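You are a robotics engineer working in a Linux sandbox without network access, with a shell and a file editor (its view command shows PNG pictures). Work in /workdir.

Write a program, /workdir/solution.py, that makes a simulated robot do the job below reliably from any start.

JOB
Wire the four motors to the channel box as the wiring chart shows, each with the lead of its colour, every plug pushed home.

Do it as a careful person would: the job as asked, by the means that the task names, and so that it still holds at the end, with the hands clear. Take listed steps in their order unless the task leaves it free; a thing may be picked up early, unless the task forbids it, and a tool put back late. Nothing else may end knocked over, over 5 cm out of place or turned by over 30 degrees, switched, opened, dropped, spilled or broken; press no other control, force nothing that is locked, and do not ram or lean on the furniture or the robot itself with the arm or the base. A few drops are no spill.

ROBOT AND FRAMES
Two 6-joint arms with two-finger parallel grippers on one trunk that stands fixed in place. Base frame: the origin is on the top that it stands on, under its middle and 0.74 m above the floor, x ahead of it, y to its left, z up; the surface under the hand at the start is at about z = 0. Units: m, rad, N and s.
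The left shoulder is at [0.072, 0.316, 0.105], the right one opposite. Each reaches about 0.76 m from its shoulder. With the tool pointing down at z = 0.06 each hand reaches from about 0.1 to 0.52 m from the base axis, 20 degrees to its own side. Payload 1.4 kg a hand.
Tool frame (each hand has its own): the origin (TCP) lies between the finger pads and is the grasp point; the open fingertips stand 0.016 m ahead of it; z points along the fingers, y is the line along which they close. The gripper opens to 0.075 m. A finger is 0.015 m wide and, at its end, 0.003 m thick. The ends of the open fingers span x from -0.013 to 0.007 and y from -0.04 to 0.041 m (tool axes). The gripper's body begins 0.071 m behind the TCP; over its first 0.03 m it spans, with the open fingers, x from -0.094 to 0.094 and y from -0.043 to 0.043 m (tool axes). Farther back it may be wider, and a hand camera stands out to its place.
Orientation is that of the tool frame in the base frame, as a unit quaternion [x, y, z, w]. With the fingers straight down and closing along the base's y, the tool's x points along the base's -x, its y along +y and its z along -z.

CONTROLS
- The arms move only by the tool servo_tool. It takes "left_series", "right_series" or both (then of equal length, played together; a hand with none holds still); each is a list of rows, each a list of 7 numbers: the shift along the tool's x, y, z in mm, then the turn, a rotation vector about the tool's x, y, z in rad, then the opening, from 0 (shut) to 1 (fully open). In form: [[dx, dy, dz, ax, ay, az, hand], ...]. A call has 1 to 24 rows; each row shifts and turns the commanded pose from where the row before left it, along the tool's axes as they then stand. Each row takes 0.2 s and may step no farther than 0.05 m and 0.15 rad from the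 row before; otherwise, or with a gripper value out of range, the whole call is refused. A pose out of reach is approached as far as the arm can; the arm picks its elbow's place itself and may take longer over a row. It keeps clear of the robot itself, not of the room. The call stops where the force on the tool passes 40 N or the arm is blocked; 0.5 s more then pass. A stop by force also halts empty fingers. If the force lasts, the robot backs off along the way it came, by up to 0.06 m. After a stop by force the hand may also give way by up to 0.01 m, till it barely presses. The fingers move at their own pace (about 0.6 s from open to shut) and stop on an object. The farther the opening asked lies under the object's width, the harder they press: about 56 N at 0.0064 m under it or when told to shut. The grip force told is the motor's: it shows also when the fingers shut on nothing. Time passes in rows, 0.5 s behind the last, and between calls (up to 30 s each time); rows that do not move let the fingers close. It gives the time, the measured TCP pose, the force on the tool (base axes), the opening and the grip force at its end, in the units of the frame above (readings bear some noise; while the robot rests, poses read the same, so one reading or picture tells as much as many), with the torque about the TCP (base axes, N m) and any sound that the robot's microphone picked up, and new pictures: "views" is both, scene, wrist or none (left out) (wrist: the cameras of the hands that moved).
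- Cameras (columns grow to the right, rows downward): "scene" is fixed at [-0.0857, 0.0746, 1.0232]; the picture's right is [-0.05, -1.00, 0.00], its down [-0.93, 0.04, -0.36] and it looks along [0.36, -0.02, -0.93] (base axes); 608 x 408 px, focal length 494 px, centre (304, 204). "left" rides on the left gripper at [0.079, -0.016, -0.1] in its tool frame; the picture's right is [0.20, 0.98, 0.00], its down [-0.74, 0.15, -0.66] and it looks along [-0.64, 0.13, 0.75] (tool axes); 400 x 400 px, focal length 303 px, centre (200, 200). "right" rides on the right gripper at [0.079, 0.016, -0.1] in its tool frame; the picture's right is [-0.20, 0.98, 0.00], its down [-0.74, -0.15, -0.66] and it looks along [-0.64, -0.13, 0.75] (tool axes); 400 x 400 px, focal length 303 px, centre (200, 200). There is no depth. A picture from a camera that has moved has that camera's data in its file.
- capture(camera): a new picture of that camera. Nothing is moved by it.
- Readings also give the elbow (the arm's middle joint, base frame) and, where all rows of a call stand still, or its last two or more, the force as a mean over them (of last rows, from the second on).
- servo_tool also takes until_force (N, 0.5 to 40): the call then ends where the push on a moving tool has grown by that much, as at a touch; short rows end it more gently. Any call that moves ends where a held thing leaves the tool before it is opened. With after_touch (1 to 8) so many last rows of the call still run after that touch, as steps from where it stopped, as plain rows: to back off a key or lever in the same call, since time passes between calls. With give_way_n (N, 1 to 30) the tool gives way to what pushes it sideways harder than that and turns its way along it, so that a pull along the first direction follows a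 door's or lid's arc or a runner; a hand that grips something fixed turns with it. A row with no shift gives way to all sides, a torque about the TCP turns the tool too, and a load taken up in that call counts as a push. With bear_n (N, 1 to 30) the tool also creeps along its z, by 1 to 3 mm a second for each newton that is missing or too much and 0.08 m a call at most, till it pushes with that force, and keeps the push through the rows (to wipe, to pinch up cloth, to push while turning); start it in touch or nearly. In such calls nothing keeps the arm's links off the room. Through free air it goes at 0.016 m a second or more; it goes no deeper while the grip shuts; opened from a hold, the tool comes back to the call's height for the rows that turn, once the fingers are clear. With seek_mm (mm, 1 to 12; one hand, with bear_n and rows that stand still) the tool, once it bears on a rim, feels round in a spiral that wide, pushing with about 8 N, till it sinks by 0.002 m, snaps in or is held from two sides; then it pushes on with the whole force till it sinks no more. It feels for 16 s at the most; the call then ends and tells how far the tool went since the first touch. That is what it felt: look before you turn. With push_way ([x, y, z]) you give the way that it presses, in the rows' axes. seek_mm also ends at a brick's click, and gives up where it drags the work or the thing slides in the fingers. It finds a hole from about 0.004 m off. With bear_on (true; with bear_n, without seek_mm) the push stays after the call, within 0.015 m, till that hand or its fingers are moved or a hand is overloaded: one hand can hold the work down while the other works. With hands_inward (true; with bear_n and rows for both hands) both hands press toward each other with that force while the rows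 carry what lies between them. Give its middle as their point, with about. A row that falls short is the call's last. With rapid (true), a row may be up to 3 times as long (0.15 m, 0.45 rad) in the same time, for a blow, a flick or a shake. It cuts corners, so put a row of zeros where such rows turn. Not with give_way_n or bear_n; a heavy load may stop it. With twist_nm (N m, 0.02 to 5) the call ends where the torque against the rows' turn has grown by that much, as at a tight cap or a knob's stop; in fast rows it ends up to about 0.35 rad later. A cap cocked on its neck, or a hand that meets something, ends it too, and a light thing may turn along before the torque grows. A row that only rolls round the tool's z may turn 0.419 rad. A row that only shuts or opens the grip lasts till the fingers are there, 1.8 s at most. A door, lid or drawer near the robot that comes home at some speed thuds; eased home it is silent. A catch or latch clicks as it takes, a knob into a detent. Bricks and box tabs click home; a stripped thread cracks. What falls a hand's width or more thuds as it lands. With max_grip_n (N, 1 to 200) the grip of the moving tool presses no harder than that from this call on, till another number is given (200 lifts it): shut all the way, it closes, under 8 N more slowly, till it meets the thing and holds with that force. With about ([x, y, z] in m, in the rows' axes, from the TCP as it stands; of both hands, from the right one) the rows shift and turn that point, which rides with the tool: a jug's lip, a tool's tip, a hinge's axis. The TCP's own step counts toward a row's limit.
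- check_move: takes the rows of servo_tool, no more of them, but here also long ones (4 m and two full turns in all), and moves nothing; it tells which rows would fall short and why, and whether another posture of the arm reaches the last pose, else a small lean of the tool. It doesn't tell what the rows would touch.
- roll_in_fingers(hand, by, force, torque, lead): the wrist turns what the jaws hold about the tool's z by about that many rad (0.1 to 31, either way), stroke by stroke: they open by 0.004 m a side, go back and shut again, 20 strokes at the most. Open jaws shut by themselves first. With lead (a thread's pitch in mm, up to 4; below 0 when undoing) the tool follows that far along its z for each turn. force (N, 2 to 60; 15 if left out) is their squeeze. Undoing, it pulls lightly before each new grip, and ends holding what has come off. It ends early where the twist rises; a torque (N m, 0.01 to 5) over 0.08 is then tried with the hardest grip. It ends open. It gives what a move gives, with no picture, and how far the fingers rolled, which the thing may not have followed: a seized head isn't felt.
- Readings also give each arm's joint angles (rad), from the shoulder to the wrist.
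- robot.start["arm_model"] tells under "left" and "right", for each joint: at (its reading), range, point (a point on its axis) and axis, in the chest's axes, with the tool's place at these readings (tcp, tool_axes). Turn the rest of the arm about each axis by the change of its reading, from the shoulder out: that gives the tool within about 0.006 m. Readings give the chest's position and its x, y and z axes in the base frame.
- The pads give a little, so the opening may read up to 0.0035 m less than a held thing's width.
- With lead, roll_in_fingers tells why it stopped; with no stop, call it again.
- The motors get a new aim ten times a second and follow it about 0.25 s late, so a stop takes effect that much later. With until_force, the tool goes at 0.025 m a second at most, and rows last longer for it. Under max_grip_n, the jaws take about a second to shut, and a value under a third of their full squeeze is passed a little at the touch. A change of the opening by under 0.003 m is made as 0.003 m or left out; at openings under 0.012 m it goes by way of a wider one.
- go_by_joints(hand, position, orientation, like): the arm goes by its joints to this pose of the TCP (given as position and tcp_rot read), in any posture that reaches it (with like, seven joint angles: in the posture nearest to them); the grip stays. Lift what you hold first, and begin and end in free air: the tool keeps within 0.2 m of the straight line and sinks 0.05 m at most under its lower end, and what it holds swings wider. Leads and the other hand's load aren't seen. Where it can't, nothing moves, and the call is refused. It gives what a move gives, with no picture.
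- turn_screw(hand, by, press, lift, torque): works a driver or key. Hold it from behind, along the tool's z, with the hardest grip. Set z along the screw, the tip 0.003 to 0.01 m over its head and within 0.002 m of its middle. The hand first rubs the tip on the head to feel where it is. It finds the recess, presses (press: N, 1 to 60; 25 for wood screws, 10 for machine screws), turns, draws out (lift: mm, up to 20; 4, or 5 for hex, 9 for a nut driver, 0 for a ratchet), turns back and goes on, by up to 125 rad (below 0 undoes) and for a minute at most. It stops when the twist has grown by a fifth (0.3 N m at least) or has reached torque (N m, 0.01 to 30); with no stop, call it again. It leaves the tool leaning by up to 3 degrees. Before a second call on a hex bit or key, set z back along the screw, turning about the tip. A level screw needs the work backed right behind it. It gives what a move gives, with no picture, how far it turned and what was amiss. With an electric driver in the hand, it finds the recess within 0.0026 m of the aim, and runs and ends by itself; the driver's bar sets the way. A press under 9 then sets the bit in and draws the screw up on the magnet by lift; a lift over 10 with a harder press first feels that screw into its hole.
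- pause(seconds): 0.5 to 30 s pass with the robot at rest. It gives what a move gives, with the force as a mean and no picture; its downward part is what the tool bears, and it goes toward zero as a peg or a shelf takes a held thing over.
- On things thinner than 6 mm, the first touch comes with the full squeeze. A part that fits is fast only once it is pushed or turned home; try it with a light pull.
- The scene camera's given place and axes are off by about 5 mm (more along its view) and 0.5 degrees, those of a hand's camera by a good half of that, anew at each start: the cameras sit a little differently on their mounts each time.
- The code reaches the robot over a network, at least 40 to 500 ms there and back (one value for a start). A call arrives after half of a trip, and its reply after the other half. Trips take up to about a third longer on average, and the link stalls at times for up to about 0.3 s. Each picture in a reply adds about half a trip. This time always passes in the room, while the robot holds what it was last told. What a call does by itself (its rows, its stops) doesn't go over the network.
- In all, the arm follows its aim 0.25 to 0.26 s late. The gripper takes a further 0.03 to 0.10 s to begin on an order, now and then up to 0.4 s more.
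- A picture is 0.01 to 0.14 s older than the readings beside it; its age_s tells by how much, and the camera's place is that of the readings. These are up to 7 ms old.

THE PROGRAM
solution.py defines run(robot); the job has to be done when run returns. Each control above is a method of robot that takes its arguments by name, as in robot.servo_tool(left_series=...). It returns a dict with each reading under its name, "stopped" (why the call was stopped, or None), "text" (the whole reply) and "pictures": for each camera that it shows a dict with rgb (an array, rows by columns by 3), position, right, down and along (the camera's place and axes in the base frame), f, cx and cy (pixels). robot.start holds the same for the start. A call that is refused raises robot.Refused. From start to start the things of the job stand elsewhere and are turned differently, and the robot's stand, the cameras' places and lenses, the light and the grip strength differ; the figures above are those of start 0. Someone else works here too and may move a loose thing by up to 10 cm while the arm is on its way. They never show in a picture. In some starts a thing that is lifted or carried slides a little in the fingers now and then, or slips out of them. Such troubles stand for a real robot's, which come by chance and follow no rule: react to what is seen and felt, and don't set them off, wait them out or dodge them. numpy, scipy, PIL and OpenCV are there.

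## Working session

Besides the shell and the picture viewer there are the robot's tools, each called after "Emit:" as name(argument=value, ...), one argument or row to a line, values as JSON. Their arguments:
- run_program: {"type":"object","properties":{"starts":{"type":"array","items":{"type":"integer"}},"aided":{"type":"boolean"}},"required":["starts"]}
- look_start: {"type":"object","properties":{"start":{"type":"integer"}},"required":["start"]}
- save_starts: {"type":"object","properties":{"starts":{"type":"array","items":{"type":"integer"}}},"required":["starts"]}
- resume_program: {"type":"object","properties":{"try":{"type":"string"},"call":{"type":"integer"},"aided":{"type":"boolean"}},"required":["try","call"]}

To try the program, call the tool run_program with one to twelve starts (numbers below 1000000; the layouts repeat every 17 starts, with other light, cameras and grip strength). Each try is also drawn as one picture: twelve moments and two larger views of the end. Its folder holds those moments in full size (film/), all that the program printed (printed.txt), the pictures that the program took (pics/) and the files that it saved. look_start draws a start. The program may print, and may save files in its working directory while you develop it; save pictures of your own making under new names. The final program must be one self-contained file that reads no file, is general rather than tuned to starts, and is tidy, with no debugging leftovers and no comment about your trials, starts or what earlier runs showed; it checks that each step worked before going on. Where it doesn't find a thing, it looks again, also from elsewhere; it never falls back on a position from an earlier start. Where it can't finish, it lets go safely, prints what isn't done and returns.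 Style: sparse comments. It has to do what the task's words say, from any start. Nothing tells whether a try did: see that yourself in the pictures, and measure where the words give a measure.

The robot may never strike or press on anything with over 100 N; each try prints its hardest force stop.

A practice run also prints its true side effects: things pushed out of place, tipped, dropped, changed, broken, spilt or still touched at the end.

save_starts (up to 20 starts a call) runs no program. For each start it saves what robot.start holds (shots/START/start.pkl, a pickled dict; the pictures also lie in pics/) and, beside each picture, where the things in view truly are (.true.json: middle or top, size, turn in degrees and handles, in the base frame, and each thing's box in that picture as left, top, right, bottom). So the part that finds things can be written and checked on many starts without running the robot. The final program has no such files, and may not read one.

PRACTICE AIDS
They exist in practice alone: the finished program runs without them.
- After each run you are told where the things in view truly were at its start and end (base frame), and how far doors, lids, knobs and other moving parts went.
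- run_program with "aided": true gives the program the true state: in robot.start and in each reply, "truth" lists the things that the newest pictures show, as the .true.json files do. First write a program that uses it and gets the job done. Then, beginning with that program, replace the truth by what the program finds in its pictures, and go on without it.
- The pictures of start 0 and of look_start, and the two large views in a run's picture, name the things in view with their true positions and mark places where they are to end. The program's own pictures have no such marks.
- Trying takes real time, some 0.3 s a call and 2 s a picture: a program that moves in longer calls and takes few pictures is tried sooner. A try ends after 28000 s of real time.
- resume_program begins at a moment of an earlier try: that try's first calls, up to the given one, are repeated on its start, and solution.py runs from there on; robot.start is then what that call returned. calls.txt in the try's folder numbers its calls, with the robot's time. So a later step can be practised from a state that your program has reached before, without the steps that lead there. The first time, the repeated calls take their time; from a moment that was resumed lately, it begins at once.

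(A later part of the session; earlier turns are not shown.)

```bash
cd /workdir && grep -h -E " (line|set|push|result) " runs/019_start27/out.txt | cut -c1-70 | head -60;  sed -n '/^22 53 do/,/^96 /p' runs/019_start25/out.txt | grep -E " (line|set|push|result|held|miss|gap) " | cut -c1-110
```

```text
43 82 line [4.3 1.1 0.3]
44 84 line [5.1 -0.0 0.9]
45 86 line [4.2 -0.4 -0.2]
46 88 set [-0.038 -0.147 0.026]
47 90 push 4 1.424 [-0.331 0.557]
48 91 push 7 3.677 [-1.0 0.7]
49 92 push 10 6.237 [-1.7 0.9]
50 93 push 13 7.713 [-2.8 1.0]
51 94 push 15 8.805 [-2.9 1.3]
52 96 push 17 13.22 [-3.4 1.4]
54 98 result WINCH [0.000 0.000] True err red right [0.151 0.580 0.001
104 180 line [6.1 0.9 -0.1]
105 183 line [5.1 0.6 0.1]
106 185 set [-0.530 -0.064 0.467]
107 186 push 4 1.963 [0.7 1.0]
108 187 push 7 3.484 [1.3 1.1]
109 188 push 10 5.311 [1.5 1.5]
110 189 push 13 7.43 [2.1 1.6]
111 190 push 15 9.009 [2.6 1.8]
112 192 push 17 13.55 [2.4 2.0]
114 194 result 2 [0.000 0.000] True err red left [1.0 -0.2 -0.3] [-0.0
134 229 line [3.4 -0.5 -0.4]
135 231 line [5.1 2.9 1.0]
136 233 line [4.8 -0.5 -0.4]
137 235 set [-2.1 1.2 0.9]
138 237 push 4 5.061 [0.8 0.4]
139 238 push 7 8.019 [-0.202 0.491]
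140 239 push 10 10.67 [-1.1 0.3]
141 240 push 13 12.52 [-2.1 0.9]
142 241 push 15 13.41 [-2.8 0.9]
143 242 push 17 17.7 [-3.0 1.0]
145 245 result RIGHT [0.000 0.000] True err black right [4.7 0.8 -1.2]
165 278 line [5.1 3.9 -2.4]
166 281 line [5.4 2.3 -0.8]
167 283 line [5.4 1.8 0.4]
168 285 line [3.0 2.6 -0.3]
169 286 line [6.1 3.6 1.9]
170 288 line [4.3 -3.2 -1.2]
171 290 line [5.2 -2.5 0.7]
172 293 set [-0.4 -0.7 -0.4]
173 294 push 4 2.908 [-0.7 0.3]
174 295 push 7 5.157 [-2.0 -0.0]
175 296 push 10 8.303 [-2.9 0.2]
176 297 push 13 10.07 [-3.9 0.3]
177 298 push 15 11.36 [-4.5 0.6]
178 300 push 17 12.44 [-5.3 1.1]
179 301 push 18 16.35 [-5.1 0.7]
181 303 result 4 [0.000 0.000] True err black right [1.2 0.6 -0.6] [-0
203 344 line [5.0 3.9 0.2]
204 346 line [4.9 0.4 -0.2]
205 348 set [-1.4 0.1 0.5]
206 349 push 4 2.935 [1.0 0.9]
207 350 push 7 5.143 [1.7 0.9]
208 352 push 10 7.741 [2.3 1.0]
209 353 push 13 9.429 [2.7 1.3]
210 354 push 15 10.49 [3.3 1.9]
211 355 push 17 14.72 [3.5 1.8]
213 358 result 3 [0.000 0.000] True err green left [2.0 0.2 -0.3] [-0.
232 391 line [4.5 0.5 0.3]
233 394 line [5.3 1.7 0.1]
30 67 miss 3.384 [5.4 0.2 3.2] -0.1935 8.305
36 76 miss 4.678 [2.4 2.5 4.7] 0.4279 9.705
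37 78 gap 10.9
39 83 held #19 share 0.94 seen 51 bloom 0.33 x [ 1.7  0.4 -0.9] [-0.1  0.3  0. ] red
43 90 held #22 share 0.96 seen 51 bloom 0.22 x [ 1.7  0.4 -0.8] [-0.   0.4 -0. ] red
43 90 line [5.3 0.5 -1.8]
44 93 line [5.2 -0.2 -1.3]
45 95 line [4.6 -0.1 -1.0]
46 97 line [4.3 0.9 1.4]
47 99 line [4.5 -0.5 -1.1]
48 101 line [4.5 -0.5 -0.9]
49 104 line [5.5 0.7 1.3]
50 106 set [3.9 -0.1 -0.8]
51 107 push 4 -2.666 [-0.477 0.326]
52 108 push 7 -1.065 [-0.7 0.7]
53 110 push 10 0.4135 [-1.4 0.8]
54 111 push 13 2.883 [-2.0 0.8]
55 113 result WINCH [0.000 0.000] False held [-0.7 0.4 -1.6] [-0.040 0.552 -0.034]
57 116 held #25 share 0.96 seen 50 bloom 0.38 x [ 2.2  0.4 -0.9] [-0.  -0.1 -0.2] red
61 123 held #28 share 0.94 seen 50 bloom 0.22 x [ 1.9  0.4 -0.8] [-0.1 -0.3 -0.2] red
61 123 line [7.5 -1.2 -2.5]
62 126 line [5.8 -0.2 -0.1]
63 128 set [4.0 -0.4 -1.2]
64 129 push 4 -2.53 [-0.478 0.544]
65 131 push 7 -0.6412 [-1.0 0.5]
66 132 push 10 1.043 [-1.2 0.7]
67 133 push 13 3.313 [-2.1 0.5]
68 135 result WINCH [0.000 0.000] False held [-0.4 0.4 -1.6] [-0.070 -0.197 -0.164]
70 139 held #31 share 0.94 seen 50 bloom 0.42 x [ 2.3  0.4 -0.9] [-0.1 -0.6 -0.3] red
74 145 held #34 share 0.94 seen 52 bloom 0.20 x [ 2.1  0.4 -0.8] [-0.1 -0.7 -0.1] red
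74 145 line [6.1 -2.5 -2.9]
75 148 line [5.9 0.3 0.1]
76 150 set [3.6 -0.4 3.3]
77 151 push 4 -2.549 [-0.5 0.7]
78 153 push 7 -1.959 [-1.1 0.8]
79 154 push 10 -0.8737 [-1.5 1.0]
80 155 push 13 -0.2731 [-2.1 1.2]
81 157 result WINCH [0.0 -1.5] False held [-0.3 0.4 -1.5] [-0.087 -0.572 -0.146]
83 161 held #37 share 0.94 seen 50 bloom 0.35 x [ 2.4  0.4 -0.8] [-0.1 -0.5 -0.3] red
87 167 held #40 share 0.94 seen 50 bloom 0.17 x [ 2.   0.4 -0.8] [-0.  -0.3 -0.2] red
87 167 line [7.1 -1.5 -1.6]
88 170 line [4.7 -0.1 -1.2]
89 172 line [4.7 0.2 -0.2]
90 174 set [3.6 -0.2 0.3]
91 176 push 4 -2.799 [-0.291 0.477]
92 177 push 7 -0.8032 [-0.9 0.6]
93 178 push 10 0.7801 [-1.5 0.5]
94 180 push 13 3.344 [-2.1 0.6]
95 181 result WINCH [0.0 1.5] False held [-0.4 0.4 -1.5] [-0.033 -0.198 -0.176]
97 185 held #43 share 0.92 seen 50 bloom 0.43 x [ 2.3  0.4 -0.9] [-0.  -0.6 -0.3] red
101 191 held #46 share 0.94 seen 51 bloom 0.15 x [ 2.   0.4 -0.7] [-0.1 -0.5 -0.1] red
101 191 line [6.6 -1.7 -1.5]
102 194 line [3.6 -1.3 -2.1]
103 196 line [6.7 0.4 1.1]
104 198 line [4.6 1.1 0.5]
105 200 line [4.4 0.7 0.8]
106 202 line [4.1 -0.6 0.8]
107 204 line [4.6 -0.2 -0.5]
108 207 set [3.6 1.0 -1.1]
109 208 push 4 -2.596 [-0.091 0.493]
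110 210 push 7 -0.5255 [-0.9 0.5]
111 211 push 10 1.151 [-1.5 0.6]
112 212 push 13 3.534 [-2.1 0.7]
113 214 result WINCH [1.5 0.0] False held [-0.4 0.4 -1.5] [-0.104 -0.401 -0.124]
115 218 held #49 share 0.92 seen 50 bloom 0.40 x [ 2.4  0.4 -0.8] [-0.1 -0.6 -0.3] red
119 224 held #52 share 0.94 seen 52 bloom 0.21 x [ 2.   0.4 -0.8] [-0.1 -0.9 -0.2] red
119 224 line [7.3 -2.3 -2.7]
120 226 line [3.8 -0.0 -0.2]
121 229 set [3.6 -1.7 -0.9]
122 230 push 4 -2.354 [-0.378 0.452]
123 232 push 7 -0.575 [-0.9 0.7]
124 233 push 10 1.11 [-1.3 0.7]
125 234 push 13 3.285 [-1.9 0.6]
126 236 result WINCH [-1.5 0.0] False held [-0.3 0.4 -1.5] [-0.1 -0.8 -0.2]
128 240 held #55 share 0.92 seen 52 bloom 0.39 x [ 2.5  0.4 -0.8] [-0.  -1.  -0.2] red
144 271 miss 3.743 [4.0 -0.3 3.7] -0.1137 9.122
150 280 miss 5.628 [-1.0 -1.0 5.6] -0.2346 11.02
151 282 gap 10.9
153 288 held #68 share 0.98 seen 43 bloom 0.19 x [ 0.9 -0.   0. ] [0.  2.5 0.1] black
157 295 held #71 share 1.00 seen 41 bloom 0.15 x [ 0.9 -0.   0. ] [-0.   2.3 -0. ] black
157 295 line [6.7 2.0 0.5]
158 298 line [4.9 -0.4 1.9]
159 300 line [3.5 0.3 0.3]
160 302 set [1.3 0.8 3.1]
161 304 push 4 1.155 [-1.8 0.1]
162 305 push 7 2.336 [-2.6 0.3]
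163 306 push 10 3.424 [-3.3 0.7]
164 308 push 13 4.312 [-4.2 0.6]
165 309 push 15 5.097 [-4.8 0.8]
166 310 push 17 5.694 [-5.3 0.9]
167 312 push 18 6.087 [-5.6 0.9]
168 313 push 19 6.379 [-5.9 0.9]
169 314 push 20 6.774 [-6.1 1.1]
170 316 push 21 7.071 [-6.0 1.1]
171 317 push 22 7.464 [-6.3 1.2]
172 319 result RIGHT [0.000 0.000] False held [1.8 -0.0 -0.3] [-0.015 -0.422 -0.047]
174 323 held #74 share 0.98 seen 42 bloom 0.15 x [ 0.9  0.  -0.1] [-0.   3.1 -0.1] black
178 329 held #77 share 0.98 seen 41 bloom 0.20 x [ 0.7  0.  -0. ] [-0.   2.7 -0.1] black
178 329 line [7.4 -0.0 -0.0]
179 331 line [6.2 0.0 -0.5]
180 334 set [-0.448 -0.304 0.466]
181 335 push 4 2.1 [-0.9 0.2]
182 336 push 7 4.672 [-1.1 0.4]
183 338 push 10 7.141 [-2.0 0.4]
184 339 push 13 8.827 [-2.9 0.4]
185 340 push 15 10.31 [-3.2 0.6]
186 342 push 17 14.87 [-3.6 0.7]
188 344 held #80 share 0.98 seen 42 bloom 0.15 x [ 1.   0.  -0.1] [0.1 2.5 0. ] black
188 344 result RIGHT [0.000 0.000] True err black right [1.0 0.4 -0.6] [-0.2 0.7 0.3] seated [1.3 0.4 -0.4] he
201 374 miss 2.208 [2.8 0.8 2.2] 0.1034 7.471
202 376 gap 10.9
204 381 held #91 share 0.98 seen 50 bloom 0.14 x [ 1.9 -0.1 -0.3] [-0.1 -0.1  0.2] red
208 388 held #94 share 0.98 seen 48 bloom 0.12 x [ 1.8 -0.1 -0.1] [-0.1  0.1  0.2] red
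208 388 line [7.3 0.4 1.4]
209 390 line [5.8 0.3 -0.6]
210 392 line [3.4 0.7 -0.5]
211 394 line [5.4 0.2 2.3]
212 396 line [4.9 -1.7 2.1]
213 398 line [4.1 -0.3 -1.5]
214 401 line [3.9 -0.3 -0.8]
215 403 set [-1.0 0.6 -0.8]
216 404 push 4 2.05 [0.399 0.108]
217 406 push 7 4.256 [0.6 0.3]
218 407 push 10 5.959 [0.7 0.5]
219 408 push 13 8.161 [1.0 0.5]
220 410 push 15 9.564 [1.2 0.7]
221 411 push 17 10.16 [1.5 0.9]
222 412 push 18 14.57 [1.4 1.0]
224 415 held #97 share 0.96 seen 51 bloom -0.02 x [ 1.5 -0.   0. ] [-0.1 -0.6  0.2] red
224 415 result WINCH [0.000 0.000] True err red left [1.9 0.0 -0.0] [0.2 0.7 -0.6] seated [1.5 0.3 0.4] held [
237 442 miss 3.569 [3.6 -2.0 3.6] 0.4054 8.94
244 452 miss 3.329 [0.0 0.4 3.3] -0.2803 8.731
245 454 gap 10.9
261 485 miss 3.953 [4.5 -1.5 3.9] 0.2646 9.348
267 494 miss 3.857 [0.3 1.8 3.9] 0.3029 9.264
268 495 gap 10.9
284 526 miss 3.736 [4.0 -1.9 3.7] -0.07961 9.165
291 536 miss 3.919 [0.6 0.8 3.9] 0.003532 9.423
292 538 gap 10.9
308 568 miss 3.774 [5.3 -0.5 3.8] -0.8189 9.127
315 578 miss 3.735 [0.6 0.2 3.7] 0.01407 9.13
316 580 gap 11.2
332 610 miss 4.084 [3.3 -1.5 4.0] 0.2413 9.535
338 620 miss 3.755 [-2.3 1.5 3.6] -0.08811 9.247
339 621 gap 10.9
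355 652 miss 3.997 [2.4 -0.1 3.9] 0.6 9.377
356 653 gap 10.9
372 684 miss 3.85 [3.4 -0.6 3.8] 0.1292 9.286
378 693 miss 4.358 [0.2 0.1 4.3] -0.01848 9.805
379 695 gap 10.9
396 729 miss 1.077 [1.4 -0.1 1.0] 0.604 6.376
397 730 gap 10.9
399 736 held #163 share 0.96 seen 50 bloom 0.28 x [ 1.1 -0.1 -0.3] [-0.1  0.   0.4] black
403 742 held #166 share 0.95 seen 44 bloom 0.20 x [ 1.2 -0.1 -0.4] [-0.1  0.6  0.3] black
403 742 line [7.1 2.0 2.2]
404 745 line [5.6 0.4 0.7]
405 747 line [4.7 1.9 -0.3]
406 749 line [3.6 -0.4 -1.2]
407 751 line [4.4 -2.3 1.2]
408 753 line [3.5 0.2 0.5]
409 756 set [-1.2 0.0 0.5]
410 757 push 4 2.57 [0.206 0.516]
411 758 push 7 4.571 [0.5 0.7]
412 760 push 10 7.072 [0.3 0.7]
413 761 push 13 8.166 [0.4 1.0]
414 762 push 15 8.965 [0.6 1.2]
415 764 push 17 13.77 [0.6 1.6]
417 766 held #169 share 0.96 seen 50 bloom 0.28 x [ 1.5 -0.1 -0.5] [-0.1 -0.   0. ] black
417 766 result 4 [0.000 0.000] True err black left [2.0 0.4 -0.7] [-0.231 0.302 -0.438] seated [2.2 0.5 -0.7] 
450 863 miss 0.8671 [1.6 0.1 0.9] -0.5965 6.403
451 865 gap 10.9
453 871 held #185 share 0.80 seen 51 bloom 0.15 x [ 0.3 -0.2 -0.4] [ 0.  -0.6  0.4] green
457 878 held #188 share 0.94 seen 50 bloom -0.08 x [ 1.8 -0.2 -0.1] [ 0.1 -2.1  0.3] green
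457 878 line [3.9 4.3 -1.7]
458 880 line [5.0 1.0 0.3]
459 882 line [4.4 0.5 0.6]
460 884 line [4.4 -0.3 -0.5]
461 887 set [-1.0 0.2 0.4]
462 888 push 4 2.837 [0.6 0.5]
463 890 push 7 5.137 [0.7 0.7]
464 891 push 10 7.138 [0.8 0.7]
465 892 push 13 8.633 [1.2 1.3]
466 894 push 15 9.331 [1.0 1.6]
467 895 push 17 13.83 [0.9 1.6]
469 898 held #191 share 0.76 seen 51 bloom -0.13 x [ 1.6 -0.1 -0. ] [-0.1 -2.1  0.2] green
469 898 result 3 [0.000 0.000] True err green left [1.7 -0.1 -0.5] [-0.185 0.416 -0.461] seated [1.5 0.2 -0.2]
481 921 miss 1.569 [3.2 2.2 1.4] -0.3403 6.936
488 931 miss 1.369 [1.4 0.8 1.3] 0.3889 6.828
489 933 gap 10.9
491 938 held #202 share 0.98 seen 52 bloom 0.13 x [ 0.4 -0.2 -0.5] [-0.1 -0.   0.3] blue
495 945 held #205 share 0.93 seen 40 bloom -0.05 x [ 0.4 -0.2 -0.4] [-0.   0.2  0.2] blue
495 945 line [5.0 1.6 -0.4]
496 948 line [4.1 -0.3 0.1]
497 950 set [0.472 0.533 -0.060]
498 952 push 4 0.8978 [0.2 0.6]
499 953 push 7 1.994 [0.4 1.0]
500 954 push 10 4.089 [0.6 1.0]
501 956 push 13 6.387 [0.5 1.4]
502 957 push 15 7.79 [0.4 1.4]
503 958 push 17 12.09 [0.8 1.5]
505 961 held #208 share 0.96 seen 51 bloom -0.00 x [-0.1 -0.1 -0.3] [-0.1  0.1  0.2] blue
505 961 result 1 [0.000 0.000] True err blue left [0.078 -0.468 0.301] [-0.066 0.203 -0.593] seated [-0.468 -0
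518 985 miss 0.7471 [1.9 0.1 0.8] -0.3284 6.169
519 986 gap 10.9
521 992 held #217 share 0.88 seen 50 bloom 0.32 x [ 0.7 -0.1 -0.6] [-0.2  0.6  0.5] green
525 999 held #220 share 0.92 seen 49 bloom 0.11 x [ 0.5 -0.1 -0.4] [-0.1  0.7  0.4] green
525 999 line [5.5 -0.5 0.3]
526 1001 line [5.3 0.1 -0.1]
527 1004 set [-0.030 0.433 -0.243]
528 1005 push 4 1.71 [-0.0 0.6]
529 1006 push 7 3.108 [0.2 0.7]
530 1008 push 10 5.51 [-0.0 1.0]
531 1009 push 13 7.214 [0.1 1.2]
532 1010 push 15 8.218 [-0.2 1.3]
533 1012 push 17 12.32 [0.1 1.4]
535 1014 held #223 share 0.91 seen 53 bloom 0.06 x [ 0.2 -0.  -0.2] [-0.1 -0.1  0.3] green
535 1014 result FAN [0.000 0.000] True err green left [-0.047 0.029 0.415] [0.110 0.547 0.459] seated [-0.4 -0
547 1037 miss 2.024 [3.5 0.3 1.9] 0.5107 7.364
554 1047 miss 1.772 [1.7 -0.0 1.7] 0.1593 7.201
555 1049 gap 11.2
557 1054 held #232 share 0.96 seen 52 bloom 0.11 x [ 1.4 -0.1 -0.4] [-0.1  0.3  0.3] blue
561 1061 held #235 share 0.96 seen 48 bloom 0.05 x [ 1.7 -0.2 -0.3] [-0.   0.4  0.2] blue
561 1061 line [4.0 1.7 0.8]
562 1064 line [3.2 1.1 0.5]
563 1066 line [5.1 0.9 0.7]
564 1068 line [5.0 0.5 0.1]
565 1070 set [-1.9 -1.1 -0.2]
566 1072 push 4 2.629 [-0.6 0.4]
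567 1073 push 7 4.028 [-0.7 0.6]
568 1074 push 10 6.432 [-0.8 0.5]
569 1076 push 13 8.632 [-0.9 0.8]
570 1077 push 15 10.03 [-0.8 1.0]
571 1078 push 17 10.63 [-1.0 1.4]
572 1080 push 18 14.74 [-0.8 1.2]
574 1082 held #238 share 0.94 seen 52 bloom -0.00 x [ 1.1 -0.1 -0.1] [-0.1  0.   0.1] blue
574 1082 result LEFT [0.000 0.000] True err blue left [2.8 0.5 -0.6] [-0.092 0.352 -0.220] seated [2.3 0.7 -0.
597 1136 miss 1.518 [3.8 -2.8 1.8] 0.04228 7.025
605 1147 miss 1.914 [3.4 -2.4 2.2] 0.195 7.478
613 1158 miss 1.518 [3.1 -2.4 1.8] 0.5687 7.079
615 1162 SETBACK the fingers could not be set around the red plug
628 1192 miss 1.385 [4.1 -2.2 1.6] 0.4506 6.884
634 1201 miss 2.387 [2.0 -1.1 2.6] 0.01015 7.847
635 1203 gap 10.9
637 1209 held #257 share 0.82 seen 51 bloom 0.21 x [ 0.7 -0.1 -0.4] [-0.1 -0.1  0.3] red
641 1215 held #260 share 0.89 seen 47 bloom 0.04 x [ 1.1 -0.2 -0.4] [-0.1  0.5  0.3] red
641 1215 line [4.7 1.1 2.2]
642 1218 line [6.0 -0.0 0.8]
643 1220 line [3.5 -0.1 -1.6]
644 1222 line [5.7 -0.2 2.0]
645 1224 line [5.7 0.3 -0.2]
646 1226 set [-2.0 -0.9 0.4]
647 1228 push 4 3.903 [0.6 0.6]
648 1229 push 7 5.705 [0.5 0.8]
649 1230 push 10 8.001 [0.7 1.1]
650 1232 push 13 9.602 [0.7 1.4]
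651 1233 push 15 10.5 [0.5 1.5]
652 1234 push 17 11 [0.5 1.7]
653 1236 push 18 15 [0.8 1.9]
655 1238 held #263 share 0.87 seen 52 bloom 0.11 x [ 0.5 -0.1 -0.4] [-0.2 -0.3  0.4] red
655 1238 result 2 [0.000 0.000] True err red left [2.0 1.0 -0.5] [0.2 0.8 -0.5] seated [1.4 1.3 -0.1] held [-1
```

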